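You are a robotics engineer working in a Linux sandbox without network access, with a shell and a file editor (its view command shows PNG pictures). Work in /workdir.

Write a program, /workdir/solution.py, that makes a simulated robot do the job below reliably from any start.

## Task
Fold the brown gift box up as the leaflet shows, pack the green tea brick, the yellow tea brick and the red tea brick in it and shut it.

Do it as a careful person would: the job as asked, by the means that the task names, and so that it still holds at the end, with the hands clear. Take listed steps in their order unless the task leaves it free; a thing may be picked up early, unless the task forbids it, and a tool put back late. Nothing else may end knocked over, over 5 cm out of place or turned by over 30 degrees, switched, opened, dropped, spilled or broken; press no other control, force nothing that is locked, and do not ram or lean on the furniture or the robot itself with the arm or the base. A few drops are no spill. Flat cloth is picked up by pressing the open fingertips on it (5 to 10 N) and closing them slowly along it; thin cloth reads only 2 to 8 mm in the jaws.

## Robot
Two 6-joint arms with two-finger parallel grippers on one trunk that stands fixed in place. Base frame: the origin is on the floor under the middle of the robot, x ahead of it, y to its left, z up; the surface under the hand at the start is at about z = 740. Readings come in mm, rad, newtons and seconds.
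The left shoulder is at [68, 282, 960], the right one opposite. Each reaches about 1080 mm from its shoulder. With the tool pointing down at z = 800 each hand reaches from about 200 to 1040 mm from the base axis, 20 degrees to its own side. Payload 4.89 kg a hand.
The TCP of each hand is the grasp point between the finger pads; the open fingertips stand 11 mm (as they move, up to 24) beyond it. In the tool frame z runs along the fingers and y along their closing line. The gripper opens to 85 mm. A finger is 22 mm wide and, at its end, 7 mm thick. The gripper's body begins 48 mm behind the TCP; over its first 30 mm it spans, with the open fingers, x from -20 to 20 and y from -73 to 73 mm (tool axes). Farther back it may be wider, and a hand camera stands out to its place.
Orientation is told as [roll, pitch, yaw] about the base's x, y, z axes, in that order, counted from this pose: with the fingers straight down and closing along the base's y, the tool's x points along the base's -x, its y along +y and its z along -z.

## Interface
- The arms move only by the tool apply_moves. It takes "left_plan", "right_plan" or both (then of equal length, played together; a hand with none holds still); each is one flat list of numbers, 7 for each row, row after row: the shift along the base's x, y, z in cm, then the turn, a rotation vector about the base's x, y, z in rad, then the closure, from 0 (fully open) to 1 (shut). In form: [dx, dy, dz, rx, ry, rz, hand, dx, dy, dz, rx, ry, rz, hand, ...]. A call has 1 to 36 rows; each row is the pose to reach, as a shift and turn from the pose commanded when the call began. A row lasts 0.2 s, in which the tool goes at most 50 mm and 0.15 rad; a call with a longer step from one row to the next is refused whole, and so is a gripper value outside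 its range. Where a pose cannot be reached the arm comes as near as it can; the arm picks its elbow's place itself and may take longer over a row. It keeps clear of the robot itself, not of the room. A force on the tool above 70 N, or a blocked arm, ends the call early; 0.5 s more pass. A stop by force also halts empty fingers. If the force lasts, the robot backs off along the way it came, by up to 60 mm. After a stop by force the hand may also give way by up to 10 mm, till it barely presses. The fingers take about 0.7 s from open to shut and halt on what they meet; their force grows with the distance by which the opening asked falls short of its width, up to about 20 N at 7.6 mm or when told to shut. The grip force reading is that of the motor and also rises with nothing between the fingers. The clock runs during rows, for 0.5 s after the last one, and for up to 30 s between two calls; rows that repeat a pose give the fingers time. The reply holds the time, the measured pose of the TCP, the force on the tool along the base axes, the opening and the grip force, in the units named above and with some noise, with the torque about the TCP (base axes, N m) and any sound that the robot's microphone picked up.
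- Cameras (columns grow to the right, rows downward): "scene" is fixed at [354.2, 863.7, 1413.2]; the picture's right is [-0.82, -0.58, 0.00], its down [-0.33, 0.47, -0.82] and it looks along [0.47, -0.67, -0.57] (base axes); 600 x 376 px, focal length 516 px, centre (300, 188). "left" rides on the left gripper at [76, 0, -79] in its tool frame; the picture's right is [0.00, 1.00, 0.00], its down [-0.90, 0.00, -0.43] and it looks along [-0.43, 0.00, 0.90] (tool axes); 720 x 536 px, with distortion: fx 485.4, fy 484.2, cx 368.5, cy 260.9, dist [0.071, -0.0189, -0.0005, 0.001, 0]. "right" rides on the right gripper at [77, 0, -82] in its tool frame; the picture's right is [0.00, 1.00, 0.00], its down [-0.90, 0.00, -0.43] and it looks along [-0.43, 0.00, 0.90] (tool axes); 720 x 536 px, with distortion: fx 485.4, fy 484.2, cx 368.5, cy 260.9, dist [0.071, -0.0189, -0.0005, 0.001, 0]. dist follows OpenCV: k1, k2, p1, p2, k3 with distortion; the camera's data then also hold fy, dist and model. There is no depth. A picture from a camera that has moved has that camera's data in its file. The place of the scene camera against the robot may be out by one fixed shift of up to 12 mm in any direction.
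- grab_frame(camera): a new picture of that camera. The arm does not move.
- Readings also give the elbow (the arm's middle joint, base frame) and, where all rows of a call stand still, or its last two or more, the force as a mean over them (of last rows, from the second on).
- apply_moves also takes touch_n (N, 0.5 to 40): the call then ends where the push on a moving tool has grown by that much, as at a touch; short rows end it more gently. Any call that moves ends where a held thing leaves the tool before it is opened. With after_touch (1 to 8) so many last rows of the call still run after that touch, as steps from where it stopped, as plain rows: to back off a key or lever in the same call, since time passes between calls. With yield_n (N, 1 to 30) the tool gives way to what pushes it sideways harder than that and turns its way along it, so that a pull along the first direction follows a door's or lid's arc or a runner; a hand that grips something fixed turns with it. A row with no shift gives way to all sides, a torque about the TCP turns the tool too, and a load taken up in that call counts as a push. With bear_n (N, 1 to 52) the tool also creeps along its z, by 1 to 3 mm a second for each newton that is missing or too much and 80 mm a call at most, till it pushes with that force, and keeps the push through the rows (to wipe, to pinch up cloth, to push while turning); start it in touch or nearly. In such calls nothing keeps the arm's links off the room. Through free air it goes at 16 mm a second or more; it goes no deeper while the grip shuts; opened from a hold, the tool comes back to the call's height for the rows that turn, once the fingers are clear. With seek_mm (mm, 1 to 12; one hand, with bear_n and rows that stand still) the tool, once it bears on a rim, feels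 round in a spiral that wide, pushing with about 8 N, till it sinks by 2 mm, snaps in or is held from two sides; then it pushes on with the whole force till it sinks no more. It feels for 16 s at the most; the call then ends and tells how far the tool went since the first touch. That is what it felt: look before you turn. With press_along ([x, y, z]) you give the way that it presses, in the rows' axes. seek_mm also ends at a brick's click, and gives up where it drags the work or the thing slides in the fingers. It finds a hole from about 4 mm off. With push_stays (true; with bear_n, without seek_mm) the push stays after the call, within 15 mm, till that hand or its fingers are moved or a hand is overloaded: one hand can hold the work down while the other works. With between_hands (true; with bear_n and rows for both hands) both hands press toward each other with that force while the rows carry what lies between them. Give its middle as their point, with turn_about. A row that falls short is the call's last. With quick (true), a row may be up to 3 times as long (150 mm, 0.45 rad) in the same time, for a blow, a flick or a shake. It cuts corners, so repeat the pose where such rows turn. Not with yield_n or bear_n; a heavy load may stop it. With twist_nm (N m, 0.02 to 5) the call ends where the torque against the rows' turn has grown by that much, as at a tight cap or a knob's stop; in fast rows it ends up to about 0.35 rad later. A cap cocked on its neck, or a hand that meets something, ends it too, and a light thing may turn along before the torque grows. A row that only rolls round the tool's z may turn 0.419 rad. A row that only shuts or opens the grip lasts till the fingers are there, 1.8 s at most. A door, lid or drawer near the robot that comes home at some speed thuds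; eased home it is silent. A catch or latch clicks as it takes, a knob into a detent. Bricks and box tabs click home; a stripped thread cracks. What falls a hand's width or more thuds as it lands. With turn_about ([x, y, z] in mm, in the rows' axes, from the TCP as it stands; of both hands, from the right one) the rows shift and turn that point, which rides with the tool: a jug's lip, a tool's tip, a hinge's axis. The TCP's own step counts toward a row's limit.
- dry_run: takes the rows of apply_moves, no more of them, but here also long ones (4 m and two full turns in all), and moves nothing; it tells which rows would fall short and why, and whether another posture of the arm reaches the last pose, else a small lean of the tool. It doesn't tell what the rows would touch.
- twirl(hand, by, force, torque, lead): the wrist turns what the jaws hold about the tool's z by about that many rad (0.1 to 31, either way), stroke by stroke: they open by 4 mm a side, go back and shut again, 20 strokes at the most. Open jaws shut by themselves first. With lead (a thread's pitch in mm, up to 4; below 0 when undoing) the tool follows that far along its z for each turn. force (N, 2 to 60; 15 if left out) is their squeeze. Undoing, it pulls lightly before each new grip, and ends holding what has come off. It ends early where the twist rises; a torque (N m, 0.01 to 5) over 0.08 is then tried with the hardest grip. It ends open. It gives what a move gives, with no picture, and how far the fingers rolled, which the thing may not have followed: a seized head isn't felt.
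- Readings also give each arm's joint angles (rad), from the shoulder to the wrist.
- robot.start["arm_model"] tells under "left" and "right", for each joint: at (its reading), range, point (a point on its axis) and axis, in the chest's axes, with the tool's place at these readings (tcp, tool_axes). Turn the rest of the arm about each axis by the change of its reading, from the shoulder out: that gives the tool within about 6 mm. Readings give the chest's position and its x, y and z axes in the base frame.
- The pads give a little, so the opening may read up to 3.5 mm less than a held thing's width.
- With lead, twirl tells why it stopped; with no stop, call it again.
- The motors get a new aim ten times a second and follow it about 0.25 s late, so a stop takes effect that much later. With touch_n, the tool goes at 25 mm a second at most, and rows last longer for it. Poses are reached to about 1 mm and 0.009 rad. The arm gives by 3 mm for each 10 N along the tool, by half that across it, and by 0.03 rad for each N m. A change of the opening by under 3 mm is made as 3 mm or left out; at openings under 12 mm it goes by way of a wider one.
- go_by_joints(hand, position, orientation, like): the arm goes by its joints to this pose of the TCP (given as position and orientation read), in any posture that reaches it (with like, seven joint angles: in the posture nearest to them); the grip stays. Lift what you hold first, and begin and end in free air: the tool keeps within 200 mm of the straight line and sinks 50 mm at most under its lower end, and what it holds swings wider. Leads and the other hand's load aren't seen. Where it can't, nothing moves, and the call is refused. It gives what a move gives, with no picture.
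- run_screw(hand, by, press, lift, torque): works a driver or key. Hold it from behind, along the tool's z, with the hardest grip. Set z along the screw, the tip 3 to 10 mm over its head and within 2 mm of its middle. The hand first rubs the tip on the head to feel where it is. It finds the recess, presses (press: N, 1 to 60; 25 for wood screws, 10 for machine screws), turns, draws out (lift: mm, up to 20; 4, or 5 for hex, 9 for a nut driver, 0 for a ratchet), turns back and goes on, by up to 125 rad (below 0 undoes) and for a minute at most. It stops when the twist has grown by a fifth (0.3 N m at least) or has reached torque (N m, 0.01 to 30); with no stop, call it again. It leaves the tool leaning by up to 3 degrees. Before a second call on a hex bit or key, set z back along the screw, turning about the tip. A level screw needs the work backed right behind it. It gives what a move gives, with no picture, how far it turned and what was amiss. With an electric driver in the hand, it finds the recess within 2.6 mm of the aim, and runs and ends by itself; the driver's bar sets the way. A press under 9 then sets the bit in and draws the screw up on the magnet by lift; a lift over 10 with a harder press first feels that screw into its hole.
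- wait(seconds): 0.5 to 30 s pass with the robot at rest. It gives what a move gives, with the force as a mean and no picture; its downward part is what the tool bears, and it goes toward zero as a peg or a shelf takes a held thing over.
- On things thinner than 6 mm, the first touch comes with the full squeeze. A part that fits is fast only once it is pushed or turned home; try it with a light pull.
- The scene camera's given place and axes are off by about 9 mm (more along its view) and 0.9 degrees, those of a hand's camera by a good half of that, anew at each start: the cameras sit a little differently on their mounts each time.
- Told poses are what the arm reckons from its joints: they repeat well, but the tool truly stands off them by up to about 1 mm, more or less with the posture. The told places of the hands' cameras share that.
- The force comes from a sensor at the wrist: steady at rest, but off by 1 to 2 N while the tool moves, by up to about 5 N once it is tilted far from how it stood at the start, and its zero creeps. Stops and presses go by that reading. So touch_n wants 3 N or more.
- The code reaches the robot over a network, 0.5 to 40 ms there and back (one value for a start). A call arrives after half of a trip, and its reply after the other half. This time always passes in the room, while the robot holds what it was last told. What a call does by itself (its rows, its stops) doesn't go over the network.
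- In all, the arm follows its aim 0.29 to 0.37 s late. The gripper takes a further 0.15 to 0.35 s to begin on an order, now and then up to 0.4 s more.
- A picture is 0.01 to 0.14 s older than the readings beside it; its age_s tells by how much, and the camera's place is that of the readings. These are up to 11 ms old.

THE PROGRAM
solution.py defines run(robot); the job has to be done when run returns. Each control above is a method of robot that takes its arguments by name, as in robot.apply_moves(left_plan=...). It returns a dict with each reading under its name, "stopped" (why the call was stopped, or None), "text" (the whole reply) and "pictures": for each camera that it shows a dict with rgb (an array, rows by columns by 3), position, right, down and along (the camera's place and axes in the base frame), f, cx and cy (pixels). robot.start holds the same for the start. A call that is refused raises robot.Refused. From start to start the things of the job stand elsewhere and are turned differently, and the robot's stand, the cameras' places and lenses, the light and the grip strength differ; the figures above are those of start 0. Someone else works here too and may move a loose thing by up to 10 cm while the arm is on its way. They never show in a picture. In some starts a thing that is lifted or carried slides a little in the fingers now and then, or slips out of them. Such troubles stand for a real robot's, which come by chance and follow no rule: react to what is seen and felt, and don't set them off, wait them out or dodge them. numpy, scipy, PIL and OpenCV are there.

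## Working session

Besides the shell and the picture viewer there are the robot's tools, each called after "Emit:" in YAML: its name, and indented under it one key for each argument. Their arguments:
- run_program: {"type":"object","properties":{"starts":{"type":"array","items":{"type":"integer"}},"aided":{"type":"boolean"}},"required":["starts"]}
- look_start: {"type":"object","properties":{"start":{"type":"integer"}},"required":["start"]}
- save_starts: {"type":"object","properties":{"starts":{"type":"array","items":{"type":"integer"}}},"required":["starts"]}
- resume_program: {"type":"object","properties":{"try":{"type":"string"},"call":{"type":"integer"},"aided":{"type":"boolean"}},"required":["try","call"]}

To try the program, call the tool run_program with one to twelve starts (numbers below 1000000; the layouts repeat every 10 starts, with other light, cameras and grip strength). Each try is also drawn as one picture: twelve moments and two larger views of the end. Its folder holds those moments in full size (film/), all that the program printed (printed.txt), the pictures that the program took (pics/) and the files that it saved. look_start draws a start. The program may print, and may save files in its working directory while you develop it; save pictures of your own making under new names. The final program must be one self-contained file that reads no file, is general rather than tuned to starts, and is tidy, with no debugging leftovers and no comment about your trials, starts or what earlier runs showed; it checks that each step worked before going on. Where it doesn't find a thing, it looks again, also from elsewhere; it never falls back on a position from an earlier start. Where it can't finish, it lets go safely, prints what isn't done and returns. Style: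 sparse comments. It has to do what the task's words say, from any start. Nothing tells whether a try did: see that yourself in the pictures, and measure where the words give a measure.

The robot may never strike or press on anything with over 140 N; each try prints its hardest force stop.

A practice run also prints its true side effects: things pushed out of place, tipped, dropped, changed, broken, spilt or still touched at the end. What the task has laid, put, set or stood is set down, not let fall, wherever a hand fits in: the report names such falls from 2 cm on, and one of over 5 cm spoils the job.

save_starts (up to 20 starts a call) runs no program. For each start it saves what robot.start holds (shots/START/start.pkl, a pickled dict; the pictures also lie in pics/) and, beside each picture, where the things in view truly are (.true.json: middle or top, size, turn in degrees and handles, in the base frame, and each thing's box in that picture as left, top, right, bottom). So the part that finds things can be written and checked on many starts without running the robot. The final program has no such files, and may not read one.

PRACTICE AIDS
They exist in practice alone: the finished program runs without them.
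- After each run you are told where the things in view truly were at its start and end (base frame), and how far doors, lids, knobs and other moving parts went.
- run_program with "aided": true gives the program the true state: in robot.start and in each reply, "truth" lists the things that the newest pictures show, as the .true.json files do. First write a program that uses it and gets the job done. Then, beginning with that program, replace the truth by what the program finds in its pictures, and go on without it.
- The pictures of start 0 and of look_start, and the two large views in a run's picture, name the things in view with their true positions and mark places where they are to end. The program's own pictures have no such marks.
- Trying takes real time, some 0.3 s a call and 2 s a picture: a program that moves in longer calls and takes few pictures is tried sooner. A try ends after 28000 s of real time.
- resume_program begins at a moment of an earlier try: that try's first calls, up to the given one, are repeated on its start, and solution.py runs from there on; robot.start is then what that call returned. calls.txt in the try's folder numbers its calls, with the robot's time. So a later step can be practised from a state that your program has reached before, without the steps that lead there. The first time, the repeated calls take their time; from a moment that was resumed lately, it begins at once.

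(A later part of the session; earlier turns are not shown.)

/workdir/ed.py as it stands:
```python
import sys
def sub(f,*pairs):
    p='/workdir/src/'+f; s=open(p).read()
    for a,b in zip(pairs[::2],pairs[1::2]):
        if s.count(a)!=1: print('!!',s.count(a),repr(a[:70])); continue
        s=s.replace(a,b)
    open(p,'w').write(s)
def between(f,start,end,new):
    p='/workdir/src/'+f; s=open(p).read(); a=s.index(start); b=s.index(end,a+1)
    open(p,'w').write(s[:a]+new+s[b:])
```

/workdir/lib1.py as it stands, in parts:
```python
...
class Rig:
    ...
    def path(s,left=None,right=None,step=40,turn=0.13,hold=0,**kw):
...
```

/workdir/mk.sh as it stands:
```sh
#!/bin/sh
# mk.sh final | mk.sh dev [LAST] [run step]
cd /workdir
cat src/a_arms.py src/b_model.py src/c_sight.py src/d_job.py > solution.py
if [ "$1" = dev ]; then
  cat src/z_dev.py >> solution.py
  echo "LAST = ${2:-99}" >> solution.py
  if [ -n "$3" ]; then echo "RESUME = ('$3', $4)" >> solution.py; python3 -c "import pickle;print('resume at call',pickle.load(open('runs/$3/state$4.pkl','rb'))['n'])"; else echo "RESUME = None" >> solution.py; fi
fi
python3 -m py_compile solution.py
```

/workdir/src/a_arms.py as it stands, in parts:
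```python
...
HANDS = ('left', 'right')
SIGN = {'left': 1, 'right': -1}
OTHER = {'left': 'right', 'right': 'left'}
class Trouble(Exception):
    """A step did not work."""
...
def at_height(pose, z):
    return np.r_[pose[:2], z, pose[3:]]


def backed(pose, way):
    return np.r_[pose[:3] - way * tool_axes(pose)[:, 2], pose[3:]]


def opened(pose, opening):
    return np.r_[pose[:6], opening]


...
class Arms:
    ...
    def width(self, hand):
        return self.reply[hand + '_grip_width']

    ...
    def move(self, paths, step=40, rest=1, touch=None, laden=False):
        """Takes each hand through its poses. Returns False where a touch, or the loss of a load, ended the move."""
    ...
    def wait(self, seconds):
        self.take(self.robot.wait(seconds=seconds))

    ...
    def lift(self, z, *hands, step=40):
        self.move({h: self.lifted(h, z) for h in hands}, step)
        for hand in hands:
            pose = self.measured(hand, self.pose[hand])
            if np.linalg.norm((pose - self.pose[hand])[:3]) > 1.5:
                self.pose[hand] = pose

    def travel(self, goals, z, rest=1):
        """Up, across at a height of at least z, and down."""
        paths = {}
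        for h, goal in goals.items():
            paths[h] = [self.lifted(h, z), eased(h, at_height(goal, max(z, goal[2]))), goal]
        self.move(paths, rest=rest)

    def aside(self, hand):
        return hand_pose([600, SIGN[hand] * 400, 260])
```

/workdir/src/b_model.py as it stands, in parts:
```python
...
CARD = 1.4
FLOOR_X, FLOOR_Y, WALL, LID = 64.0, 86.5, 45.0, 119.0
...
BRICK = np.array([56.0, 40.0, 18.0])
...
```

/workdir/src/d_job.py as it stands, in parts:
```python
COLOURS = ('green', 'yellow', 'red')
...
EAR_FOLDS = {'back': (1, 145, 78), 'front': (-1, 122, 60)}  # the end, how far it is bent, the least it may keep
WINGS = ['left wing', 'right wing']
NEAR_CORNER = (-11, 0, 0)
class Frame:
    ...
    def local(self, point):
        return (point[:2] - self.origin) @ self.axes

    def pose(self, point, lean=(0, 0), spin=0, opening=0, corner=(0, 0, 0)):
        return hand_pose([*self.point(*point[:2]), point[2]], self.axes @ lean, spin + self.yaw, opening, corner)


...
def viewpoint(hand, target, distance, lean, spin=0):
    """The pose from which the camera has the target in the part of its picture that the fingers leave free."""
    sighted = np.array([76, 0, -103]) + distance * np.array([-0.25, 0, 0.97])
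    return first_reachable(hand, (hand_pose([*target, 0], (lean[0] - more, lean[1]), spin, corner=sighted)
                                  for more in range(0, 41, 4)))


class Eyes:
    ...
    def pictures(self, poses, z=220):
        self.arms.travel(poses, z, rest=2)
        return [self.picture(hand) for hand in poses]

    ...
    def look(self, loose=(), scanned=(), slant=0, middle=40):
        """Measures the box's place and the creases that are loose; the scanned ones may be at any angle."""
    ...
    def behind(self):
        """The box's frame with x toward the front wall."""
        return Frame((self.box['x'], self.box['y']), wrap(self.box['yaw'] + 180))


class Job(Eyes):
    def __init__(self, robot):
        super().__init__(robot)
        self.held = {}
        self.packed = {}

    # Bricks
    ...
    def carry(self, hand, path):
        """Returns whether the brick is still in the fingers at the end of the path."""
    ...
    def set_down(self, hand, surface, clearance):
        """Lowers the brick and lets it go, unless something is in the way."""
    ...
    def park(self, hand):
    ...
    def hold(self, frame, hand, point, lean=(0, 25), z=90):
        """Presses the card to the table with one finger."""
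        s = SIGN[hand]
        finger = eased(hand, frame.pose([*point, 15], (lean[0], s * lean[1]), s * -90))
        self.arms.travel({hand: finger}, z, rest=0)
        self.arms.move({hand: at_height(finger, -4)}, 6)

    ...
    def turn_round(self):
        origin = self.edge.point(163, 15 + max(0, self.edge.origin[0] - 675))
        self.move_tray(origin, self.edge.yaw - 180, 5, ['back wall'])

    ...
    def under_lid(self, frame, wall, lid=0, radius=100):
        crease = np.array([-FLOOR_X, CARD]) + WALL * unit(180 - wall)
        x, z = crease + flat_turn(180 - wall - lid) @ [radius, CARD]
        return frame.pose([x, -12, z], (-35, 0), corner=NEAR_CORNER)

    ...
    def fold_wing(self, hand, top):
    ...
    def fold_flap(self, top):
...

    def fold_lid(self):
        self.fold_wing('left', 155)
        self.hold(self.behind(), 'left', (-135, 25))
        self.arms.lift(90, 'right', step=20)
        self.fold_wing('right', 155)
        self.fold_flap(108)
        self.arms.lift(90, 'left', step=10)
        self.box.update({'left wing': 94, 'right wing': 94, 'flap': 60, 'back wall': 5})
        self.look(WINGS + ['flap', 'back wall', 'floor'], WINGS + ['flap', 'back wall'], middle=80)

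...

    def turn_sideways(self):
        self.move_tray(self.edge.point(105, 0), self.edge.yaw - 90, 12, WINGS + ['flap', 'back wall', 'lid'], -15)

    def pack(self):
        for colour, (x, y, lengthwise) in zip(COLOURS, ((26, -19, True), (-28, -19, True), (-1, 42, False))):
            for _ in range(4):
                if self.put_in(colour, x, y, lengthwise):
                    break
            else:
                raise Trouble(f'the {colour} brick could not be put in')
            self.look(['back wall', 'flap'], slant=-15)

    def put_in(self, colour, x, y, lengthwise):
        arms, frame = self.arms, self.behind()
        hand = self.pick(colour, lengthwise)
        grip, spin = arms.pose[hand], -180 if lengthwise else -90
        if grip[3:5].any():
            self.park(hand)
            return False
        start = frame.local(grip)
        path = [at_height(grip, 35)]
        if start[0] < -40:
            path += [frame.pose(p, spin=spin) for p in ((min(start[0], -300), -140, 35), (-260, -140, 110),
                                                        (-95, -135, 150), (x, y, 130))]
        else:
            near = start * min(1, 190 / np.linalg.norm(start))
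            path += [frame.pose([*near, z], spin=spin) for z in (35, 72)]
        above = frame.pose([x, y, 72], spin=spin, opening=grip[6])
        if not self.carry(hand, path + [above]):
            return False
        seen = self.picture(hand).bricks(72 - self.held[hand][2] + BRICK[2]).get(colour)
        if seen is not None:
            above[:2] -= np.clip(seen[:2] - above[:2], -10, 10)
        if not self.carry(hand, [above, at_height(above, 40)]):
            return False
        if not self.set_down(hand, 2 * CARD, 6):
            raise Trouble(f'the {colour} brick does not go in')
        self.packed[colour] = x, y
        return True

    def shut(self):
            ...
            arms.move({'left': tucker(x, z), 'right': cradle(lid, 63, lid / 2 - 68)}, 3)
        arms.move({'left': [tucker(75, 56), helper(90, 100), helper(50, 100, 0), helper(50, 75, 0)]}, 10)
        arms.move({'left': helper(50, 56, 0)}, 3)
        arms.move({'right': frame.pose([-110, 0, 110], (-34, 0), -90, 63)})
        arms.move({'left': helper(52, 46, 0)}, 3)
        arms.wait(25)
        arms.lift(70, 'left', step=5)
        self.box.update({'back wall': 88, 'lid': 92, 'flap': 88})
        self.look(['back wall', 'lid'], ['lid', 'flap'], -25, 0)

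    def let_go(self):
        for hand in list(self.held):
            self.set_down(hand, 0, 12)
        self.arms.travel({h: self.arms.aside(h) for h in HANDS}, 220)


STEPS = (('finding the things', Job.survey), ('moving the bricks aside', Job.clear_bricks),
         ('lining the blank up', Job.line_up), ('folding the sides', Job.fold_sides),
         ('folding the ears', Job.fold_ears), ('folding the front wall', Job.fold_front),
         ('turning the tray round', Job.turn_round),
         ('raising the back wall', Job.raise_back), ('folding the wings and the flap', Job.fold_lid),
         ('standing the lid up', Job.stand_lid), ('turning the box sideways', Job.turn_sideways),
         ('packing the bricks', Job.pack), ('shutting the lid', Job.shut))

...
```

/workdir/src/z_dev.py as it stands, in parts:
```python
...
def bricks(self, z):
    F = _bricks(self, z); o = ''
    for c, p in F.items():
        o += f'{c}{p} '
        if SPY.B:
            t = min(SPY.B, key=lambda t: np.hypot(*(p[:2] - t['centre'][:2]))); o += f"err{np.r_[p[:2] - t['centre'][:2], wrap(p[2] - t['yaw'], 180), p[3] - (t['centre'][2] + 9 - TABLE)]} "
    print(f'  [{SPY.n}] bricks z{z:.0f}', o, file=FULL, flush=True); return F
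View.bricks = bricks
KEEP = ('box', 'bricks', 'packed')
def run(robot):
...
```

```bash
cd /workdir; cat > f.sh <<'E'
#!/bin/sh
# f.sh run from to [drop regex]: compact per-call log
awk -v a="$2" -v b="$3" '{n=$1; gsub(/[^0-9]/,"",n); if ($1 ~ /^\[/ && n+0>=a && n+0<=b) print}' /workdir/runs/$1/full.txt | sed -E "s/ (${4:-XX})=[-0-9?]*//g; s/ +/ /g" | cut -c1-190
E
D=$(ls runs | tail -1); sh f.sh $D 124 150 '[LR][BF]E|[LR]S';  sh f.sh $D 160 200 '[LR][BF]E|[LR]S|FW|IW|WT' | grep -E 'W=1[0-9][0-9]|fit'
```

```text
[124] l:[46 0 4] F[-2.5 0.4 18.1] r:[-78 -1 42] F[0.2 0.1 1.4] w70.4 box[ 0 -1] -0 FW=53 IW=42 WT=49
[125] l:[47 0 4] F[-1.3 0.6 17.9] r:[-51 0 8] F[-0.4 0.2 2.9] w28.8 box[ 1 -1] -0 FW=88 IW=70 WT=84
 [126] STOP stopped in row 4 (right hand): the held thing left the tool; the commanded pose is now the measured one
[126] r:[-54 0 6] F[-0.4 0.3 0.3] w23.7 box[ 1 -1] -0 FW=88 IW=82 WT=80
[127] l:[47 -1 4] F[-2.5 0.5 19.2] r:[-54 0 6] F[-0.2 0.4 0.5] w23.7 box[ 1 -1] -0 FW=88 IW=82 WT=80
[128] l:[47 -1 4] F[-2. 0.1 18.7] r:[-56 0 6] F[-3.6 0.4 0.4] w17.9 box[ 1 -1] -0 FW=89 IW=92 WT=76
[129] l:[48 0 4] F[-0.7 0.2 18.5] r:[-58 0 6] F[-5. -0.8 0.1] w11.5 box[ 2 -1] -0 FW=90 IW=107 WT=70
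[130] l:[48 0 4] F[-1. 0.3 19. ] r:[-59 0 7] F[ 1.5 0.3 -2.7] w9.3 box[ 2 -1] -0 FW=90 IW=110 WT=70
[131] l:[ 14 121 85] F[-0.3 0.7 -0.4] box[2 0] -0 FW=90 IW=110 WT=70
[132] r:[14 -1 8] F[-0.5 0.5 -0.6] w9.3 box[75 -1] -0 FW=90 IW=110 WT=70
[133] l:[-60 54 57] F[0.3 0.3 0.3] box[ 1 -1] -0 FW=90 IW=110 WT=70
[134] l:[-59 55 55] F[-4.3 -1.8 24.4] r:[-60 -1 7] F[-0.5 -1.9 -4.1] w9.3 box[ 1 -1] -0 FW=90 IW=106 WT=74
 [135] TEXT ['heard: click, click']
[135] l:[-58 55 54] F[-2. -2. 21.5] r:[-60 0 8] F[-0.3 0.5 0.1] w13.1 box[ 1 -1] -0 FW=91 IW=96 WT=83
[136] l:[-60 121 85] F[ 0.3 0.1 -0.3] box[ 1 -1] -0 FW=89 IW=96 WT=83
[137] r:[-60 0 8] F[-0.2 0.4 0.2] w26.2 box[ 1 -1] -0 FW=89 IW=96 WT=83
[138] r:[-59 0 90] F[-0.4 0.4 -0.1] w26.2 box[ 1 -1] -0 FW=89 IW=96 WT=83
[139] l:[ 10 114 281] F[-0. 0.4 -0.2] r:[ 13 -114 283] F[0.2 1.5 0.5] box[ 1 -1] -0 FW=89 IW=96 WT=83
 [141] fit q1.00 [682.3 -0. -0.7] err[0.3 1. 0.3] FW=89
 [141] fit q0.99 [682.3 -0. -0.7] err[0.3 1. 0.3] FW=89
 [141] fit q0.99 [682.3 -0. -0.7] err[0.3 1. 0.3] FW=89 | FW=89 IW=96 WT=83
[142] r:[ -77 -401 260] F[0.1 0.7 0.1] box[ 0 -1] -0 FW=89 IW=96 WT=83
[143] l:[-61 0 55] F[-0. 0.2 0.6] w30.1 box[ 0 -1] -0 FW=89 IW=96 WT=83
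[144] l:[-61 0 13] F[-0.1 0.5 -0.1] w30.1 box[ 0 -1] -0 FW=89 IW=96 WT=83
[145] l:[-61 0 13] F[-0.2 0.9 0. ] w9.6 box[ 1 -1] -0 FW=90 IW=98 WT=83
[146] l:[ 96 117 19] F[-0.2 0.1 -0.2] w9.6 box[56 71] -130 1 FW=90 IW=98 WT=83
[147] l:[118 17 19] F[ 0.1 0.2 -0.1] w9.6 box[56 16] -179 1 FW=90 IW=98 WT=83
[148] l:[118 17 13] F[-0.1 -0.1 0.9] w9.3 box[56 16] -179 FW=90 IW=98 WT=83
[149] l:[61 0 13] F[-0.3 -0.2 0.3] w26.2 box[1 1] -0 FW=89 IW=98 WT=81
[150] l:[61 0 69] F[-0.2 0.6 -0.1] w26.2 box[1 1] -0 FW=89 IW=98 WT=81
[165] l:[-195 69 13] F[0.5 2.2 3.3] r:[-130 -10 7] F[-5.4 0.2 25.3] box[ 1 -1] -0 3 BW=3 FL=1 RW=150
[166] r:[-130 -10 7] F[-5.6 0.1 25.8] box[ 1 -1] -0 3 BW=3 FL=1 RW=151
[172] l:[-134 25 7] F[-7.1 2.1 29. ] r:[-193 -69 14] F[0.8 0.9 4.1] box[ 1 -1] -0 3 BW=3 LW=151 FL=1 RW=90
[173] l:[-134 25 7] F[-6.7 2.3 29.1] box[ 1 -1] -0 3 BW=3 LW=152 FL=1 RW=90
 [182] fit q1.00 [ 741.7 15.9 -180. ] err[0.7 0.9 0. ] LW=92 RW=94 FL=60 BW=5 tilt=-1
 [182] fit q1.00 [ 741.8 15.9 -180. ] err[0.8 0.9 0. ] LW=91 RW=94 FL=60 BW=5 tilt=-1
 [182] fit q1.00 [ 741.8 15.9 -180. ] err[0.8 0.9 0. ] LW=91 RW=94 FL=60 BW=5 tilt=-1 | BW=6 LW=91 FL=60 RW=90
```

```bash
cd /workdir; python3 - <<'E'
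import sys; sys.path.insert(0,'.')
from ed import *
between('d_job.py','    def fold_lid(self):','    def turn_sideways(','''    def hold_lid(self, hand):
        if self.arms.pose[hand][2] > 0:
            self.hold(self.behind(), hand, (-135, SIGN[hand] * 25))
        self.arms.lift(90, OTHER[hand], step=20)

    def fold_lid(self):
        for attempt in range(3):
            for hand in HANDS:
                if self.box[OTHER[hand] + ' wing'] < 84:
                    self.hold_lid(OTHER[hand])
                    self.fold_wing(hand, 155 + 7 * attempt)
                    self.box[OTHER[hand] + ' wing'] = 91
            if self.box['flap'] < 48:
                self.hold_lid('left')
                self.fold_flap(108 + 7 * attempt)
                self.box['flap'] = 60
            self.arms.lift(90, *HANDS, step=10)
            self.box['back wall'] = 5
            self.look(WINGS + ['flap', 'back wall', 'floor'], WINGS + ['flap', 'back wall'], middle=80)
            if min(self.box[name] for name in WINGS) >= 84 and self.box['flap'] >= 48:
                return
            self.turn_round()
        raise Trouble('the wings or the flap do not stay folded')

    def stand_lid(self):
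        arms = self.arms
        for attempt in range(3):
            frame, top = self.behind(), 88 + 6 * attempt
            outside = frame.pose([-265, -12, -25], (-35, 0))
            arms.travel({'right': outside}, 110)
            self.hold(frame, 'left', (-15, 15), (15, 15))
            arms.move({'right': [self.under_lid(frame, -10)]
                       + [self.under_lid(frame, a, min(a, 12)) for a in np.linspace(0, top, 23)]})
            arms.wait(10)
            arms.move({'right': [self.under_lid(frame, a) for a in range(top, 35, -8)] + [at_height(outside, 70)]})
            arms.lift(220, *HANDS, step=25)
            self.box.update({'back wall': 46, 'floor': 0})
            self.look(WINGS + ['flap', 'back wall', 'lid'], ['back wall'], -15)
            if self.box['back wall'] > 38:
                return
            self.turn_round()
        raise Trouble('the back wall does not stay up')

''')
between('d_job.py','    def pack(self):','    def put_in(','''    def look_inside(self):
        """Notes the bricks that lie in the tray."""
        arms, frame = self.arms, self.behind()
        arms.travel({'right': arms.aside('right')}, 220)
        view, = self.pictures({'left': viewpoint('left', frame.origin, 250, (0, 0))})
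        self.bricks = {colour: brick for colour, brick in self.bricks.items() if not self.in_tray(brick)}
        for colour, brick in view.bricks(PACKED_TOP).items():
            if self.in_tray(brick):
                self.bricks[colour] = np.r_[brick[:3], PACKED_TOP + BRICK[2] * (brick[3] > PACKED_TOP + 12)]

    def in_tray(self, brick):
        return bool((np.abs(self.behind().local(brick)) < (FLOOR_X, FLOOR_Y)).all())

    def is_packed(self, colour):
        if colour not in self.bricks:
            return False
        brick, frame = self.bricks[colour], self.behind()
        return np.linalg.norm(frame.local(brick) - SLOTS[colour][:2]) < 10 and brick[3] < PACKED_TOP + 1

    def pack(self):
        for _ in range(10):
            missing = [colour for colour in COLOURS if not self.is_packed(colour)]
            if not missing:
                return
            self.put_in(missing[0], *SLOTS[missing[0]])
            self.look(['back wall', 'flap'], slant=-15)
            self.look_inside()
        raise Trouble('the bricks could not all be put in')

''')
sub('d_job.py',"WINGS = [","SLOTS = {'green': (26, -19, True), 'yellow': (-28, -19, True), 'red': (-1, 42, False)}  # x, y, gripped lengthwise\nPACKED_TOP = 2 * CARD + BRICK[2]\nWINGS = [",
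"        self.packed = {}\n","",
'''            self.park(hand)
            return False
''','''            self.park(hand)
            return
''','''        if not self.carry(hand, path + [above]):
            return False
''','''        if not self.carry(hand, path + [above]):
            return
''','''        if not self.carry(hand, [above, at_height(above, 40)]):
            return False
        if not self.set_down(hand, 2 * CARD, 6):
            raise Trouble(f'the {colour} brick does not go in')
        self.packed[colour] = x, y
        return True
''','''        if self.carry(hand, [above, at_height(above, 40)]):
            if not self.set_down(hand, 2 * CARD, 6):
                raise Trouble(f'the {colour} brick does not go in')
            del self.bricks[colour]
''','''        self.look(['back wall', 'lid'], ['lid', 'flap'], -25, 0)
''','''        self.look(['back wall', 'lid'], ['lid', 'flap'], -25, 0)
        if self.box['back wall'] + self.box['lid'] < 174 or self.box['flap'] < 78:
            raise Trouble('the lid does not stay shut')
''')
between('d_job.py','    def let_go(self):','STEPS = ','''    def let_go(self):
        arms = self.arms
        for hand in list(self.held):
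            self.set_down(hand, 0, 12)
        for hand in HANDS:
            if arms.width(hand) > arms.pose[hand][6] + 4:
                arms.move({hand: opened(arms.pose[hand], min(arms.width(hand) + 30, 85))}, rest=3)
            if arms.pose[hand][2] < 100:
                arms.move({hand: backed(arms.pose[hand], 80)}, 15)
        arms.travel({h: arms.aside(h) for h in HANDS}, 220)


''')
sub('z_dev.py',"KEEP = ('box', 'bricks', 'packed')","KEEP = ('box', 'bricks')")
E
sh mk.sh dev; nproc
```

```text
2
```

Emit:
run_program:
  starts: [10,12,13,14,15,17,18,19]
  aided: true

```text
start 10: the program ran to its end; ended at 923 s after 302 calls; force stops 0; side effects: none; picture: runs/037_start10/film.png
truly, at the start (base frame, mm): brown gift box middle [776.0, 100.0, 741.0], turned -113.0 degrees; tea brick middle [710.0, -158.0, 749.0], turned -48.0 degrees; brown gift box inside top [778.0, 99.0, 743.0], turned -113.0 degrees; tea brick middle [834.0, -204.0, 749.0], turned 38.0 degrees; tea brick middle [638.0, 356.0, 749.0], turned 41.0 degrees; brown gift box left front ear middle [737.0, 235.0, 741.0], turned to -0.0 degrees (shut 90.0, open 0.0); brown gift box inner wall middle [649.0, 154.0, 741.0], turned to 0.0 degrees (shut 90.0, open 0.0); brown gift box left side middle [819.0, 200.0, 741.0], turned to 0.0 degrees (shut 90.0, open 0.0); brown gift box wall top middle [673.0, 144.0, 741.0], turned to -0.0 degrees (shut 90.0, open 0.0); brown gift box front wall middle [696.0, 134.0, 741.0], turned to -0.0 degrees (shut 90.0, open 0.0); brown gift box left back ear middle [898.0, 166.0, 741.0], turned to 0.0 degrees (shut 90.0, open 0.0); brown gift box right front ear middle [651.0, 35.0, 741.0], turned to -0.0 degrees (shut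 90.0, open 0.0); brown gift box right side middle [733.0, 0.0, 741.0], turned to 0.0 degrees (shut 90.0, open 0.0); brown gift box back wall middle [856.0, 66.0, 741.0], turned to -0.0 degrees (shut 90.0, open 0.0); brown gift box right back ear middle [813.0, -34.0, 741.0], turned to 0.0 degrees (shut 90.0, open 0.0); leaflet middle [1060.0, 495.0, 873.0], turned -74.0 degrees
truly, at the end (base frame, mm): brown gift box middle [680.0, 6.0, 741.0], turned 180.0 degrees; brown gift box right front ear middle [622.0, 67.0, 764.0], turned to 89.6 degrees (shut 90.0, open 0.0); brown gift box right back ear middle [619.0, -55.0, 764.0], turned to 89.4 degrees (shut 90.0, open 0.0); brown gift box right lid wing middle [598.0, 1.0, 770.0], turned to 89.3 degrees (shut 90.0, open 0.0); brown gift box right side middle [594.0, 6.0, 764.0], turned to 89.2 degrees (shut 90.0, open 0.0); brown gift box wall top middle [681.0, 67.0, 787.0], turned to 78.3 degrees (shut 90.0, open 0.0); brown gift box lid flap middle [681.0, 59.0, 768.0], turned to 86.6 degrees (shut 90.0, open 0.0); brown gift box inner wall middle [681.0, 63.0, 766.0], turned to 100.6 degrees (shut 90.0, open 0.0); brown gift box front wall middle [681.0, 70.0, 764.0], turned to 89.5 degrees (shut 90.0, open 0.0); brown gift box lid middle [680.0, -1.0, 786.0], turned to 92.9 degrees (shut 90.0, open 0.0); brown gift box back wall middle [680.0, -59.0, 764.0], turned to 87.2 degrees (shut 90.0, open 0.0); brown gift box left side middle [767.0, 6.0, 764.0], turned to 89.2 degrees (shut 90.0, open 0.0)
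truly, parts that move: brown gift box left front ear turns from 90 (shut) to 0 (open) degrees: -0 at the start, -26.7 to 131.9 on the way, 89.6 at the end; brown gift box inner wall turns from 90 (shut) to 0 (open) degrees: 0 at the start, 0 to 117.6 on the way, 100.6 at the end; brown gift box left side turns from 90 (shut) to 0 (open) degrees: 0 at the start, 0 to 145.5 on the way, 89.2 at the end; brown gift box wall top turns from 90 (shut) to 0 (open) degrees: -0 at the start, -0 to 81.9 on the way, 78.3 at the end; brown gift box front wall turns from 90 (shut) to 0 (open) degrees: -0 at the start, -0.1 to 92.9 on the way, 89.5 at the end; brown gift box left back ear turns from 90 (shut) to 0 (open) degrees: 0 at the start, -26.7 to 146.6 on the way, 89.3 at the end; brown gift box right front ear turns from 90 (shut) to 0 (open) degrees: -0 at the start, -27.4 to 131.1 on the way, 89.6 at the end; brown gift box right side turns from 90 (shut) to 0 (open) degrees: 0 at the start, 0 to 145.7 on the way, 89.2 at the end

start 12: the program ran to its end; ended at 907 s after 301 calls; force stops 0; side effects: none; picture: runs/037_start12/film.png
truly, at the start (base frame, mm): brown gift box middle [828.0, 2.0, 741.0], turned 4.0 degrees; tea brick middle [796.0, -297.0, 749.0], turned -111.0 degrees; brown gift box inside top [828.0, 3.0, 743.0], turned 4.0 degrees; tea brick middle [626.0, -77.0, 749.0], turned 127.0 degrees; tea brick middle [840.0, 342.0, 749.0], turned -61.0 degrees; brown gift box left lid wing middle [716.0, 164.0, 741.0], turned to 0.0 degrees (shut 90.0, open 0.0); brown gift box lid flap middle [809.0, 246.0, 741.0], turned to 0.0 degrees (shut 90.0, open 0.0); brown gift box left front ear middle [726.0, -96.0, 741.0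], turned to -0.0 degrees (shut 90.0, open 0.0); brown gift box lid middle [815.0, 169.0, 741.0], turned to -0.0 degrees (shut 90.0, open 0.0); brown gift box left back ear middle [713.0, 79.0, 741.0], turned to 0.0 degrees (shut 90.0, open 0.0); brown gift box inner wall middle [838.0, -136.0, 741.0], turned to 0.0 degrees (shut 90.0, open 0.0); brown gift box wall top middle [836.0, -111.0, 741.0], turned to -0.0 degrees (shut 90.0, open 0.0); brown gift box front wall middle [834.0, -85.0, 741.0], turned to -0.0 degrees (shut 90.0, open 0.0); brown gift box back wall middle [821.0, 88.0, 741.0], turned to -0.0 degrees (shut 90.0, open 0.0); brown gift box right lid wing middle [913.0, 180.0, 741.0], turned to 0.0 degrees (shut 90.0, open 0.0); brown gift box left side middle [719.0, -7.0, 741.0], turned to 0.0 degrees (shut 90.0, open 0.0)
truly, at the end (base frame, mm): brown gift box middle [682.0, 5.0, 741.0], turned 180.0 degrees; brown gift box right front ear middle [623.0, 66.0, 764.0], turned to 89.6 degrees (shut 90.0, open 0.0); brown gift box right back ear middle [620.0, -56.0, 764.0], turned to 89.4 degrees (shut 90.0, open 0.0); brown gift box right lid wing middle [599.0, 1.0, 770.0], turned to 89.4 degrees (shut 90.0, open 0.0); brown gift box right side middle [595.0, 5.0, 764.0], turned to 89.1 degrees (shut 90.0, open 0.0); brown gift box wall top middle [682.0, 66.0, 787.0], turned to 77.7 degrees (shut 90.0, open 0.0); brown gift box lid flap middle [682.0, 58.0, 769.0], turned to 87.2 degrees (shut 90.0, open 0.0); brown gift box inner wall middle [682.0, 62.0, 766.0], turned to 101.2 degrees (shut 90.0, open 0.0); brown gift box front wall middle [682.0, 69.0, 764.0], turned to 89.5 degrees (shut 90.0, open 0.0); brown gift box lid middle [682.0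, -2.0, 787.0], turned to 92.3 degrees (shut 90.0, open 0.0); brown gift box back wall middle [682.0, -60.0, 764.0], turned to 87.1 degrees (shut 90.0, open 0.0); brown gift box left side middle [768.0, 5.0, 764.0], turned to 89.1 degrees (shut 90.0, open 0.0)
truly, parts that move: brown gift box left lid wing turns from 90 (shut) to 0 (open) degrees: 0 at the start, 0 to 151.2 on the way, 89.7 at the end; brown gift box lid flap turns from 90 (shut) to 0 (open) degrees: 0 at the start, 0 to 107.2 on the way, 87.2 at the end; brown gift box left front ear turns from 90 (shut) to 0 (open) degrees: -0 at the start, -26.7 to 130.5 on the way, 89.6 at the end; brown gift box lid turns from 90 (shut) to 0 (open) degrees: -0 at the start, -1.4 to 92.3 on the way, 92.3 at the end; brown gift box left back ear turns from 90 (shut) to 0 (open) degrees: 0 at the start, -26.7 to 148 on the way, 89.3 at the end; brown gift box inner wall turns from 90 (shut) to 0 (open) degrees: 0 at the start, 0 to 110 on the way, 101.2 at the end; brown gift box wall top turns from 90 (shut) to 0 (open) degrees: -0 at the start, -0 to 81.1 on the way, 77.7 at the end; brown gift box front wall turns from 90 (shut) to 0 (open) degrees: -0 at the start, -0.1 to 93 on the way, 89.5 at the end

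start 13: the program ran to its end; ended at 888 s after 299 calls; force stops 0; side effects: none; picture: runs/037_start13/film.png
truly, at the start (base frame, mm): brown gift box middle [765.0, -35.0, 741.0], turned -103.0 degrees; tea brick middle [724.0, -254.0, 749.0], turned 126.0 degrees; brown gift box inside top [767.0, -35.0, 743.0], turned -103.0 degrees; tea brick middle [1018.0, -207.0, 749.0], turned -94.0 degrees; tea brick middle [838.0, 320.0, 749.0], turned 35.0 degrees; brown gift box right front ear middle [654.0, -121.0, 741.0], turned to -0.0 degrees (shut 90.0, open 0.0); brown gift box right side middle [741.0, -141.0, 741.0], turned to 0.0 degrees (shut 90.0, open 0.0); brown gift box right back ear middle [826.0, -160.0, 741.0], turned to 0.0 degrees (shut 90.0, open 0.0); brown gift box left front ear middle [702.0, 91.0, 741.0], turned to -0.0 degrees (shut 90.0, open 0.0); brown gift box wall top middle [655.0, -10.0, 741.0], turned to -0.0 degrees (shut 90.0, open 0.0); brown gift box inner wall middle [631.0, -4.0, 741.0], turned to -0.0 degrees (shut 90.0, open 0.0); brown gift box front wall middle [681.0, -16.0, 741.0], turned to -0.0 degrees (shut 90.0, open 0.0); brown gift box right lid wing middle [911.0, -168.0, 741.0], turned to 0.0 degrees (shut 90.0, open 0.0); brown gift box left side middle [789.0, 72.0, 741.0], turned to 0.0 degrees (shut 90.0, open 0.0); brown gift box back wall middle [850.0, -54.0, 741.0], turned to -0.0 degrees (shut 90.0, open 0.0)
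truly, at the end (base frame, mm): brown gift box middle [729.0, 4.0, 741.0], turned 179.0 degrees; brown gift box right back ear middle [668.0, -56.0, 764.0], turned to 89.4 degrees (shut 90.0, open 0.0); brown gift box right front ear middle [672.0, 66.0, 764.0], turned to 89.6 degrees (shut 90.0, open 0.0); brown gift box right lid wing middle [648.0, 1.0, 770.0], turned to 90.7 degrees (shut 90.0, open 0.0); brown gift box right side middle [643.0, 5.0, 764.0], turned to 89.2 degrees (shut 90.0, open 0.0); brown gift box wall top middle [730.0, 65.0, 787.0], turned to 77.7 degrees (shut 90.0, open 0.0); brown gift box lid flap middle [730.0, 57.0, 768.0], turned to 86.5 degrees (shut 90.0, open 0.0); brown gift box inner wall middle [730.0, 62.0, 766.0], turned to 101.1 degrees (shut 90.0, open 0.0); brown gift box back wall middle [729.0, -61.0, 764.0], turned to 87.2 degrees (shut 90.0, open 0.0); brown gift box front wall middle [730.0, 69.0, 764.0], turned to 89.5 degrees (shut 90.0, open 0.0); brown gift box lid middle [729.0, -3.0, 786.0], turned to 93.0 degrees (shut 90.0, open 0.0); brown gift box left side middle [816.0, 4.0, 764.0], turned to 89.2 degrees (shut 90.0, open 0.0)
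truly, parts that move: brown gift box right front ear turns from 90 (shut) to 0 (open) degrees: -0 at the start, -27.5 to 129.5 on the way, 89.6 at the end; brown gift box right side turns from 90 (shut) to 0 (open) degrees: 0 at the start, 0 to 145.8 on the way, 89.2 at the end; brown gift box right back ear turns from 90 (shut) to 0 (open) degrees: 0 at the start, -27.5 to 149.1 on the way, 89.4 at the end; brown gift box left front ear turns from 90 (shut) to 0 (open) degrees: -0 at the start, -26.5 to 130.7 on the way, 89.6 at the end; brown gift box wall top turns from 90 (shut) to 0 (open) degrees: -0 at the start, -0 to 81.5 on the way, 77.7 at the end; brown gift box inner wall turns from 90 (shut) to 0 (open) degrees: -0 at the start, -0 to 110.8 on the way, 101.1 at the end; brown gift box front wall turns from 90 (shut) to 0 (open) degrees: -0 at the start, -0 to 93 on the way, 89.5 at the end; brown gift box right lid wing turns from 90 (shut) to 0 (open) degrees: 0 at the start, 0 to 153.5 on the way, 90.7 at the end

start 14: the program ran to its end; ended at 921 s after 315 calls; force stops 0; side effects: none; picture: runs/037_start14/film.png
truly, at the start (base frame, mm): brown gift box middle [773.0, 18.0, 741.0], turned -108.0 degrees; tea brick middle [724.0, -216.0, 749.0], turned 74.0 degrees; brown gift box inside top [775.0, 17.0, 743.0], turned -108.0 degrees; tea brick middle [841.0, -227.0, 749.0], turned -44.0 degrees; tea brick middle [848.0, 279.0, 749.0], turned 22.0 degrees; brown gift box left front ear middle [721.0, 149.0, 741.0], turned to -0.0 degrees (shut 90.0, open 0.0); brown gift box inner wall middle [641.0, 59.0, 741.0], turned to -0.0 degrees (shut 90.0, open 0.0); brown gift box wall top middle [666.0, 52.0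, 741.0], turned to -0.0 degrees (shut 90.0, open 0.0); brown gift box front wall middle [690.0, 44.0, 741.0], turned to -0.0 degrees (shut 90.0, open 0.0); brown gift box left side middle [806.0, 122.0, 741.0], turned to 0.0 degrees (shut 90.0, open 0.0); brown gift box right front ear middle [655.0, -59.0, 741.0], turned to -0.0 degrees (shut 90.0, open 0.0); brown gift box right side middle [740.0, -86.0, 741.0], turned to 0.0 degrees (shut 90.0, open 0.0); brown gift box left back ear middle [888.0, 96.0, 741.0], turned to 0.0 degrees (shut 90.0, open 0.0); brown gift box right back ear middle [822.0, -112.0, 741.0], turned to 0.0 degrees (shut 90.0, open 0.0); brown gift box back wall middle [856.0, -8.0, 741.0], turned to -0.0 degrees (shut 90.0, open 0.0)
truly, at the end (base frame, mm): brown gift box middle [729.0, 4.0, 741.0], turned -180.0 degrees; brown gift box right front ear middle [671.0, 65.0, 764.0], turned to 89.6 degrees (shut 90.0, open 0.0); brown gift box right back ear middle [668.0, -57.0, 764.0], turned to 89.4 degrees (shut 90.0, open 0.0); brown gift box right lid wing middle [648.0, 0.0, 770.0], turned to 91.4 degrees (shut 90.0, open 0.0); brown gift box right side middle [643.0, 4.0, 764.0], turned to 89.2 degrees (shut 90.0, open 0.0); brown gift box wall top middle [729.0, 65.0, 787.0], turned to 78.1 degrees (shut 90.0, open 0.0); brown gift box lid flap middle [729.0, 57.0, 768.0], turned to 86.6 degrees (shut 90.0, open 0.0); brown gift box inner wall middle [729.0, 61.0, 766.0], turned to 100.8 degrees (shut 90.0, open 0.0); brown gift box front wall middle [729.0, 69.0, 764.0], turned to 89.5 degrees (shut 90.0, open 0.0); brown gift box lid middle [729.0, -3.0, 786.0], turned to 92.9 degrees (shut 90.0, open 0.0); brown gift box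 back wall middle [729.0, -61.0, 764.0], turned to 87.2 degrees (shut 90.0, open 0.0); brown gift box left side middle [816.0, 4.0, 764.0], turned to 89.2 degrees (shut 90.0, open 0.0)
truly, parts that move: brown gift box left front ear turns from 90 (shut) to 0 (open) degrees: -0 at the start, -26.6 to 130.9 on the way, 89.6 at the end; brown gift box inner wall turns from 90 (shut) to 0 (open) degrees: -0 at the start, -0 to 109.8 on the way, 100.8 at the end; brown gift box wall top turns from 90 (shut) to 0 (open) degrees: -0 at the start, -0 to 81.4 on the way, 78.1 at the end; brown gift box front wall turns from 90 (shut) to 0 (open) degrees: -0 at the start, -0 to 92.8 on the way, 89.5 at the end; brown gift box left side turns from 90 (shut) to 0 (open) degrees: 0 at the start, 0 to 145.5 on the way, 89.2 at the end; brown gift box right front ear turns from 90 (shut) to 0 (open) degrees: -0 at the start, -27.3 to 131.1 on the way, 89.6 at the end; brown gift box right side turns from 90 (shut) to 0 (open) degrees: 0 at the start, 0 to 145.7 on the way, 89.2 at the end; brown gift box left back ear turns from 90 (shut) to 0 (open) degrees: 0 at the start, -26.6 to 147.6 on the way, 89.3 at the end

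start 15: the program ran to its end; ended at 921 s after 314 calls; force stops 0; side effects: none; picture: runs/037_start15/film.png
truly, at the start (base frame, mm): brown gift box middle [783.0, 4.0, 741.0], turned -89.0 degrees; tea brick middle [670.0, -258.0, 749.0], turned 114.0 degrees; brown gift box inside top [785.0, 4.0, 743.0], turned -89.0 degrees; tea brick middle [838.0, -243.0, 749.0], turned 85.0 degrees; tea brick middle [839.0, 238.0, 749.0], turned -21.0 degrees; brown gift box right front ear middle [696.0, -107.0, 741.0], turned to -0.0 degrees (shut 90.0, open 0.0); brown gift box left front ear middle [692.0, 111.0, 741.0], turned to -0.0 degrees (shut 90.0, open 0.0); brown gift box right side middle [785.0, -105.0, 741.0], turned to 0.0 degrees (shut 90.0, open 0.0); brown gift box left side middle [781.0, 113.0, 741.0], turned to 0.0 degrees (shut 90.0, open 0.0); brown gift box right back ear middle [871.0, -103.0, 741.0], turned to 0.0 degrees (shut 90.0, open 0.0); brown gift box inner wall middle [645.0, 1.0, 741.0], turned to 0.0 degrees (shut 90.0, open 0.0); brown gift box wall top middle [670.0, 2.0, 741.0], turned to -0.0 degrees (shut 90.0, open 0.0); brown gift box front wall middle [696.0, 2.0, 741.0], turned to -0.0 degrees (shut 90.0, open 0.0)
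truly, at the end (base frame, mm): brown gift box middle [682.0, 4.0, 741.0], turned -180.0 degrees; brown gift box right front ear middle [624.0, 65.0, 764.0], turned to 89.6 degrees (shut 90.0, open 0.0); brown gift box right back ear middle [621.0, -57.0, 764.0], turned to 89.4 degrees (shut 90.0, open 0.0); brown gift box right lid wing middle [600.0, 0.0, 771.0], turned to 90.2 degrees (shut 90.0, open 0.0); brown gift box wall top middle [682.0, 65.0, 787.0], turned to 76.9 degrees (shut 90.0, open 0.0); brown gift box right side middle [595.0, 4.0, 764.0], turned to 89.1 degrees (shut 90.0, open 0.0); brown gift box lid flap middle [682.0, 57.0, 770.0], turned to 87.2 degrees (shut 90.0, open 0.0); brown gift box inner wall middle [682.0, 61.0, 766.0], turned to 102.0 degrees (shut 90.0, open 0.0); brown gift box front wall middle [682.0, 68.0, 764.0], turned to 89.5 degrees (shut 90.0, open 0.0); brown gift box lid middle [682.0, -3.0, 787.0], turned to 92.2 degrees (shut 90.0, open 0.0); brown gift box back wall middle [683.0, -61.0, 764.0], turned to 87.1 degrees (shut 90.0, open 0.0); brown gift box left side middle [769.0, 5.0, 764.0], turned to 89.1 degrees (shut 90.0, open 0.0)
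truly, parts that move: brown gift box right front ear turns from 90 (shut) to 0 (open) degrees: -0 at the start, -27 to 129.5 on the way, 89.6 at the end; brown gift box left front ear turns from 90 (shut) to 0 (open) degrees: -0 at the start, -27.4 to 131.5 on the way, 89.6 at the end; brown gift box right side turns from 90 (shut) to 0 (open) degrees: 0 at the start, 0 to 145.6 on the way, 89.1 at the end; brown gift box left side turns from 90 (shut) to 0 (open) degrees: 0 at the start, 0 to 145.7 on the way, 89.1 at the end; brown gift box right back ear turns from 90 (shut) to 0 (open) degrees: 0 at the start, -26.9 to 147.1 on the way, 89.4 at the end; brown gift box inner wall turns from 90 (shut) to 0 (open) degrees: 0 at the start, 0 to 111.6 on the way, 102 at the end; brown gift box wall top turns from 90 (shut) to 0 (open) degrees: -0 at the start, -0 to 80.4 on the way, 76.9 at the end; brown gift box front wall turns from 90 (shut) to 0 (open) degrees: -0 at the start, -0.1 to 93 on the way, 89.5 at the end

start 17: the program ran to its end; ended at 913 s after 296 calls; force stops 0; side effects: none; picture: runs/037_start17/film.png
truly, at the start (base frame, mm): brown gift box middle [774.0, 102.0, 741.0], turned -159.0 degrees; tea brick middle [736.0, -190.0, 749.0], turned 12.0 degrees; brown gift box inside top [775.0, 101.0, 743.0], turned -159.0 degrees; tea brick middle [811.0, -279.0, 749.0], turned 98.0 degrees; tea brick middle [908.0, 383.0, 749.0], turned 78.0 degrees; brown gift box right front ear middle [641.0, 147.0, 741.0], turned to -0.0 degrees (shut 90.0, open 0.0); brown gift box inner wall middle [725.0, 231.0, 741.0], turned to 0.0 degrees (shut 90.0, open 0.0); brown gift box wall top middle [734.0, 208.0, 741.0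], turned to -0.0 degrees (shut 90.0, open 0.0); brown gift box front wall middle [744.0, 183.0, 741.0], turned to -0.0 degrees (shut 90.0, open 0.0); brown gift box right side middle [672.0, 64.0, 741.0], turned to 0.0 degrees (shut 90.0, open 0.0); brown gift box right lid wing middle [742.0, -93.0, 741.0], turned to 0.0 degrees (shut 90.0, open 0.0); brown gift box right back ear middle [703.0, -17.0, 741.0], turned to 0.0 degrees (shut 90.0, open 0.0); brown gift box left front ear middle [845.0, 224.0, 741.0], turned to -0.0 degrees (shut 90.0, open 0.0)
truly, at the end (base frame, mm): brown gift box middle [681.0, 5.0, 741.0], turned 180.0 degrees; brown gift box inside top [681.0, 3.0, 743.0], turned 180.0 degrees; brown gift box right front ear middle [623.0, 66.0, 764.0], turned to 89.6 degrees (shut 90.0, open 0.0); brown gift box right back ear middle [620.0, -56.0, 764.0], turned to 89.3 degrees (shut 90.0, open 0.0); brown gift box right lid wing middle [599.0, 0.0, 770.0], turned to 88.7 degrees (shut 90.0, open 0.0); brown gift box wall top middle [681.0, 66.0, 787.0], turned to 80.1 degrees (shut 90.0, open 0.0); brown gift box right side middle [594.0, 5.0, 764.0], turned to 89.1 degrees (shut 90.0, open 0.0); brown gift box lid flap middle [681.0, 57.0, 769.0], turned to 87.1 degrees (shut 90.0, open 0.0); brown gift box front wall middle [681.0, 69.0, 764.0], turned to 89.4 degrees (shut 90.0, open 0.0); brown gift box inner wall middle [681.0, 62.0, 766.0], turned to 98.9 degrees (shut 90.0, open 0.0); brown gift box lid middle [681.0, -3.0, 787.0], turned to 92.4 degrees (shut 90.0, open 0.0); brown gift box back wall middle [681.0, -61.0, 764.0], turned to 87.1 degrees (shut 90.0, open 0.0); brown gift box left side middle [768.0, 4.0, 764.0], turned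 to 89.1 degrees (shut 90.0, open 0.0)
truly, parts that move: brown gift box right front ear turns from 90 (shut) to 0 (open) degrees: -0 at the start, -27.9 to 129.8 on the way, 89.6 at the end; brown gift box inner wall turns from 90 (shut) to 0 (open) degrees: 0 at the start, 0 to 118.8 on the way, 98.9 at the end; brown gift box wall top turns from 90 (shut) to 0 (open) degrees: -0 at the start, -0 to 83.8 on the way, 80.1 at the end; brown gift box front wall turns from 90 (shut) to 0 (open) degrees: -0 at the start, -0.1 to 93 on the way, 89.4 at the end; brown gift box right side turns from 90 (shut) to 0 (open) degrees: 0 at the start, 0 to 146 on the way, 89.1 at the end; brown gift box right lid wing turns from 90 (shut) to 0 (open) degrees: 0 at the start, 0 to 149.9 on the way, 88.7 at the end; brown gift box right back ear turns from 90 (shut) to 0 (open) degrees: 0 at the start, -27.9 to 147 on the way, 89.3 at the end; brown gift box left front ear turns from 90 (shut) to 0 (open) degrees: -0 at the start, -25.5 to 131.8 on the way, 89.6 at the end

start 18: the program ran to its end; ended at 919 s after 310 calls; force stops 0; side effects: none; picture: runs/037_start18/film.png
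truly, at the start (base frame, mm): brown gift box middle [764.0, 79.0, 741.0], turned -50.0 degrees; tea brick middle [852.0, -215.0, 749.0], turned -41.0 degrees; brown gift box inside top [766.0, 80.0, 743.0], turned -50.0 degrees; tea brick middle [933.0, -74.0, 749.0], turned -119.0 degrees; tea brick middle [755.0, 339.0, 749.0], turned 171.0 degrees; brown gift box left side middle [694.0, 162.0, 741.0], turned to 0.0 degrees (shut 90.0, open 0.0); brown gift box left front ear middle [626.0, 105.0, 741.0], turned to -0.0 degrees (shut 90.0, open 0.0); brown gift box left back ear middle [760.0, 218.0, 741.0], turned to 0.0 degrees (shut 90.0, open 0.0); brown gift box inner wall middle [659.0, -10.0, 741.0], turned to 0.0 degrees (shut 90.0, open 0.0); brown gift box wall top middle [678.0, 6.0, 741.0], turned to -0.0 degrees (shut 90.0, open 0.0); brown gift box left lid wing middle [831.0, 265.0, 741.0], turned to 0.0 degrees (shut 90.0, open 0.0); brown gift box right front ear middle [766.0, -62.0, 741.0], turned to -0.0 degrees (shut 90.0, open 0.0); brown gift box front wall middle [698.0, 23.0, 741.0], turned to -0.0 degrees (shut 90.0, open 0.0); brown gift box back wall middle [831.0, 135.0, 741.0], turned to -0.0 degrees (shut 90.0, open 0.0)
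truly, at the end (base frame, mm): brown gift box middle [680.0, 3.0, 741.0], turned 180.0 degrees; brown gift box right front ear middle [622.0, 64.0, 764.0], turned to 89.6 degrees (shut 90.0, open 0.0); brown gift box right back ear middle [619.0, -58.0, 764.0], turned to 89.4 degrees (shut 90.0, open 0.0); brown gift box right lid wing middle [598.0, -1.0, 770.0], turned to 89.9 degrees (shut 90.0, open 0.0); brown gift box right side middle [593.0, 4.0, 764.0], turned to 89.8 degrees (shut 90.0, open 0.0); brown gift box wall top middle [680.0, 64.0, 787.0], turned to 85.2 degrees (shut 90.0, open 0.0); brown gift box lid flap middle [680.0, 56.0, 769.0], turned to 86.8 degrees (shut 90.0, open 0.0); brown gift box front wall middle [680.0, 68.0, 764.0], turned to 89.4 degrees (shut 90.0, open 0.0); brown gift box lid middle [680.0, -4.0, 787.0], turned to 92.6 degrees (shut 90.0, open 0.0); brown gift box inner wall middle [680.0, 61.0, 765.0], turned to 93.8 degrees (shut 90.0, open 0.0); brown gift box back wall middle [680.0, -62.0, 764.0], turned to 87.1 degrees (shut 90.0, open 0.0); brown gift box left side middle [767.0, 3.0, 764.0], turned to 89.7 degrees (shut 90.0, open 0.0)
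truly, parts that move: brown gift box left side turns from 90 (shut) to 0 (open) degrees: 0 at the start, 0 to 145.5 on the way, 89.7 at the end; brown gift box left front ear turns from 90 (shut) to 0 (open) degrees: -0 at the start, -26.6 to 131.1 on the way, 89.6 at the end; brown gift box left back ear turns from 90 (shut) to 0 (open) degrees: 0 at the start, -26.5 to 147.3 on the way, 89.3 at the end; brown gift box inner wall turns from 90 (shut) to 0 (open) degrees: 0 at the start, 0 to 109.4 on the way, 93.8 at the end; brown gift box wall top turns from 90 (shut) to 0 (open) degrees: -0 at the start, -0 to 98.6 on the way, 85.2 at the end; brown gift box left lid wing turns from 90 (shut) to 0 (open) degrees: 0 at the start, 0 to 152.5 on the way, 90.1 at the end; brown gift box right front ear turns from 90 (shut) to 0 (open) degrees: -0 at the start, -27.8 to 127.9 on the way, 89.6 at the end; brown gift box front wall turns from 90 (shut) to 0 (open) degrees: -0 at the start, -0.1 to 93.1 on the way, 89.4 at the end

start 19: the program ran to its end; ended at 906 s after 303 calls; force stops 0; side effects: none; picture: runs/037_start19/film.png
truly, at the start (base frame, mm): brown gift box middle [735.0, 63.0, 741.0], turned -81.0 degrees; tea brick middle [749.0, -157.0, 749.0], turned -157.0 degrees; brown gift box inside top [737.0, 64.0, 743.0], turned -81.0 degrees; tea brick middle [831.0, -337.0, 749.0], turned -20.0 degrees; tea brick middle [761.0, 317.0, 749.0], turned 127.0 degrees; brown gift box left front ear middle [630.0, 157.0, 741.0], turned to -0.0 degrees (shut 90.0, open 0.0); brown gift box inner wall middle [599.0, 41.0, 741.0], turned to -0.0 degrees (shut 90.0, open 0.0); brown gift box wall top middle [624.0, 46.0,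 741.0], turned to -0.0 degrees (shut 90.0, open 0.0); brown gift box front wall middle [650.0, 50.0, 741.0], turned to -0.0 degrees (shut 90.0, open 0.0); brown gift box left side middle [718.0, 171.0, 741.0], turned to 0.0 degrees (shut 90.0, open 0.0); brown gift box right front ear middle [665.0, -58.0, 741.0], turned to -0.0 degrees (shut 90.0, open 0.0); brown gift box left back ear middle [803.0, 185.0, 741.0], turned to 0.0 degrees (shut 90.0, open 0.0); brown gift box right side middle [753.0, -44.0, 741.0], turned to 0.0 degrees (shut 90.0, open 0.0)
truly, at the end (base frame, mm): brown gift box middle [682.0, 4.0, 741.0], turned -180.0 degrees; brown gift box right front ear middle [623.0, 64.0, 764.0], turned to 89.6 degrees (shut 90.0, open 0.0); brown gift box right back ear middle [620.0, -58.0, 764.0], turned to 89.4 degrees (shut 90.0, open 0.0); brown gift box right lid wing middle [600.0, -1.0, 770.0], turned to 91.4 degrees (shut 90.0, open 0.0); brown gift box wall top middle [681.0, 65.0, 787.0], turned to 78.5 degrees (shut 90.0, open 0.0); brown gift box right side middle [595.0, 3.0, 764.0], turned to 89.1 degrees (shut 90.0, open 0.0); brown gift box lid flap middle [681.0, 56.0, 769.0], turned to 87.2 degrees (shut 90.0, open 0.0); brown gift box front wall middle [681.0, 68.0, 764.0], turned to 89.5 degrees (shut 90.0, open 0.0); brown gift box inner wall middle [681.0, 61.0, 766.0], turned to 100.4 degrees (shut 90.0, open 0.0); brown gift box lid middle [682.0, -4.0, 787.0], turned to 92.3 degrees (shut 90.0, open 0.0); brown gift box back wall middle [682.0, -62.0, 764.0], turned to 87.1 degrees (shut 90.0, open 0.0); brown gift box left side middle [768.0, 4.0, 764.0], turned to 89.1 degrees (shut 90.0, open 0.0)
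truly, parts that move: brown gift box left front ear turns from 90 (shut) to 0 (open) degrees: -0 at the start, -27.2 to 132.3 on the way, 89.6 at the end; brown gift box inner wall turns from 90 (shut) to 0 (open) degrees: -0 at the start, -0 to 113 on the way, 100.4 at the end; brown gift box wall top turns from 90 (shut) to 0 (open) degrees: -0 at the start, -0 to 82.1 on the way, 78.5 at the end; brown gift box front wall turns from 90 (shut) to 0 (open) degrees: -0 at the start, -0.1 to 92.8 on the way, 89.5 at the end; brown gift box left side turns from 90 (shut) to 0 (open) degrees: 0 at the start, 0 to 145.6 on the way, 89.1 at the end; brown gift box right front ear turns from 90 (shut) to 0 (open) degrees: -0 at the start, -28 to 130 on the way, 89.6 at the end; brown gift box left back ear turns from 90 (shut) to 0 (open) degrees: 0 at the start, -27.2 to 146.3 on the way, 89.3 at the end; brown gift box right side turns from 90 (shut) to 0 (open) degrees: 0 at the start, 0 to 146 on the way, 89.1 at the end
```

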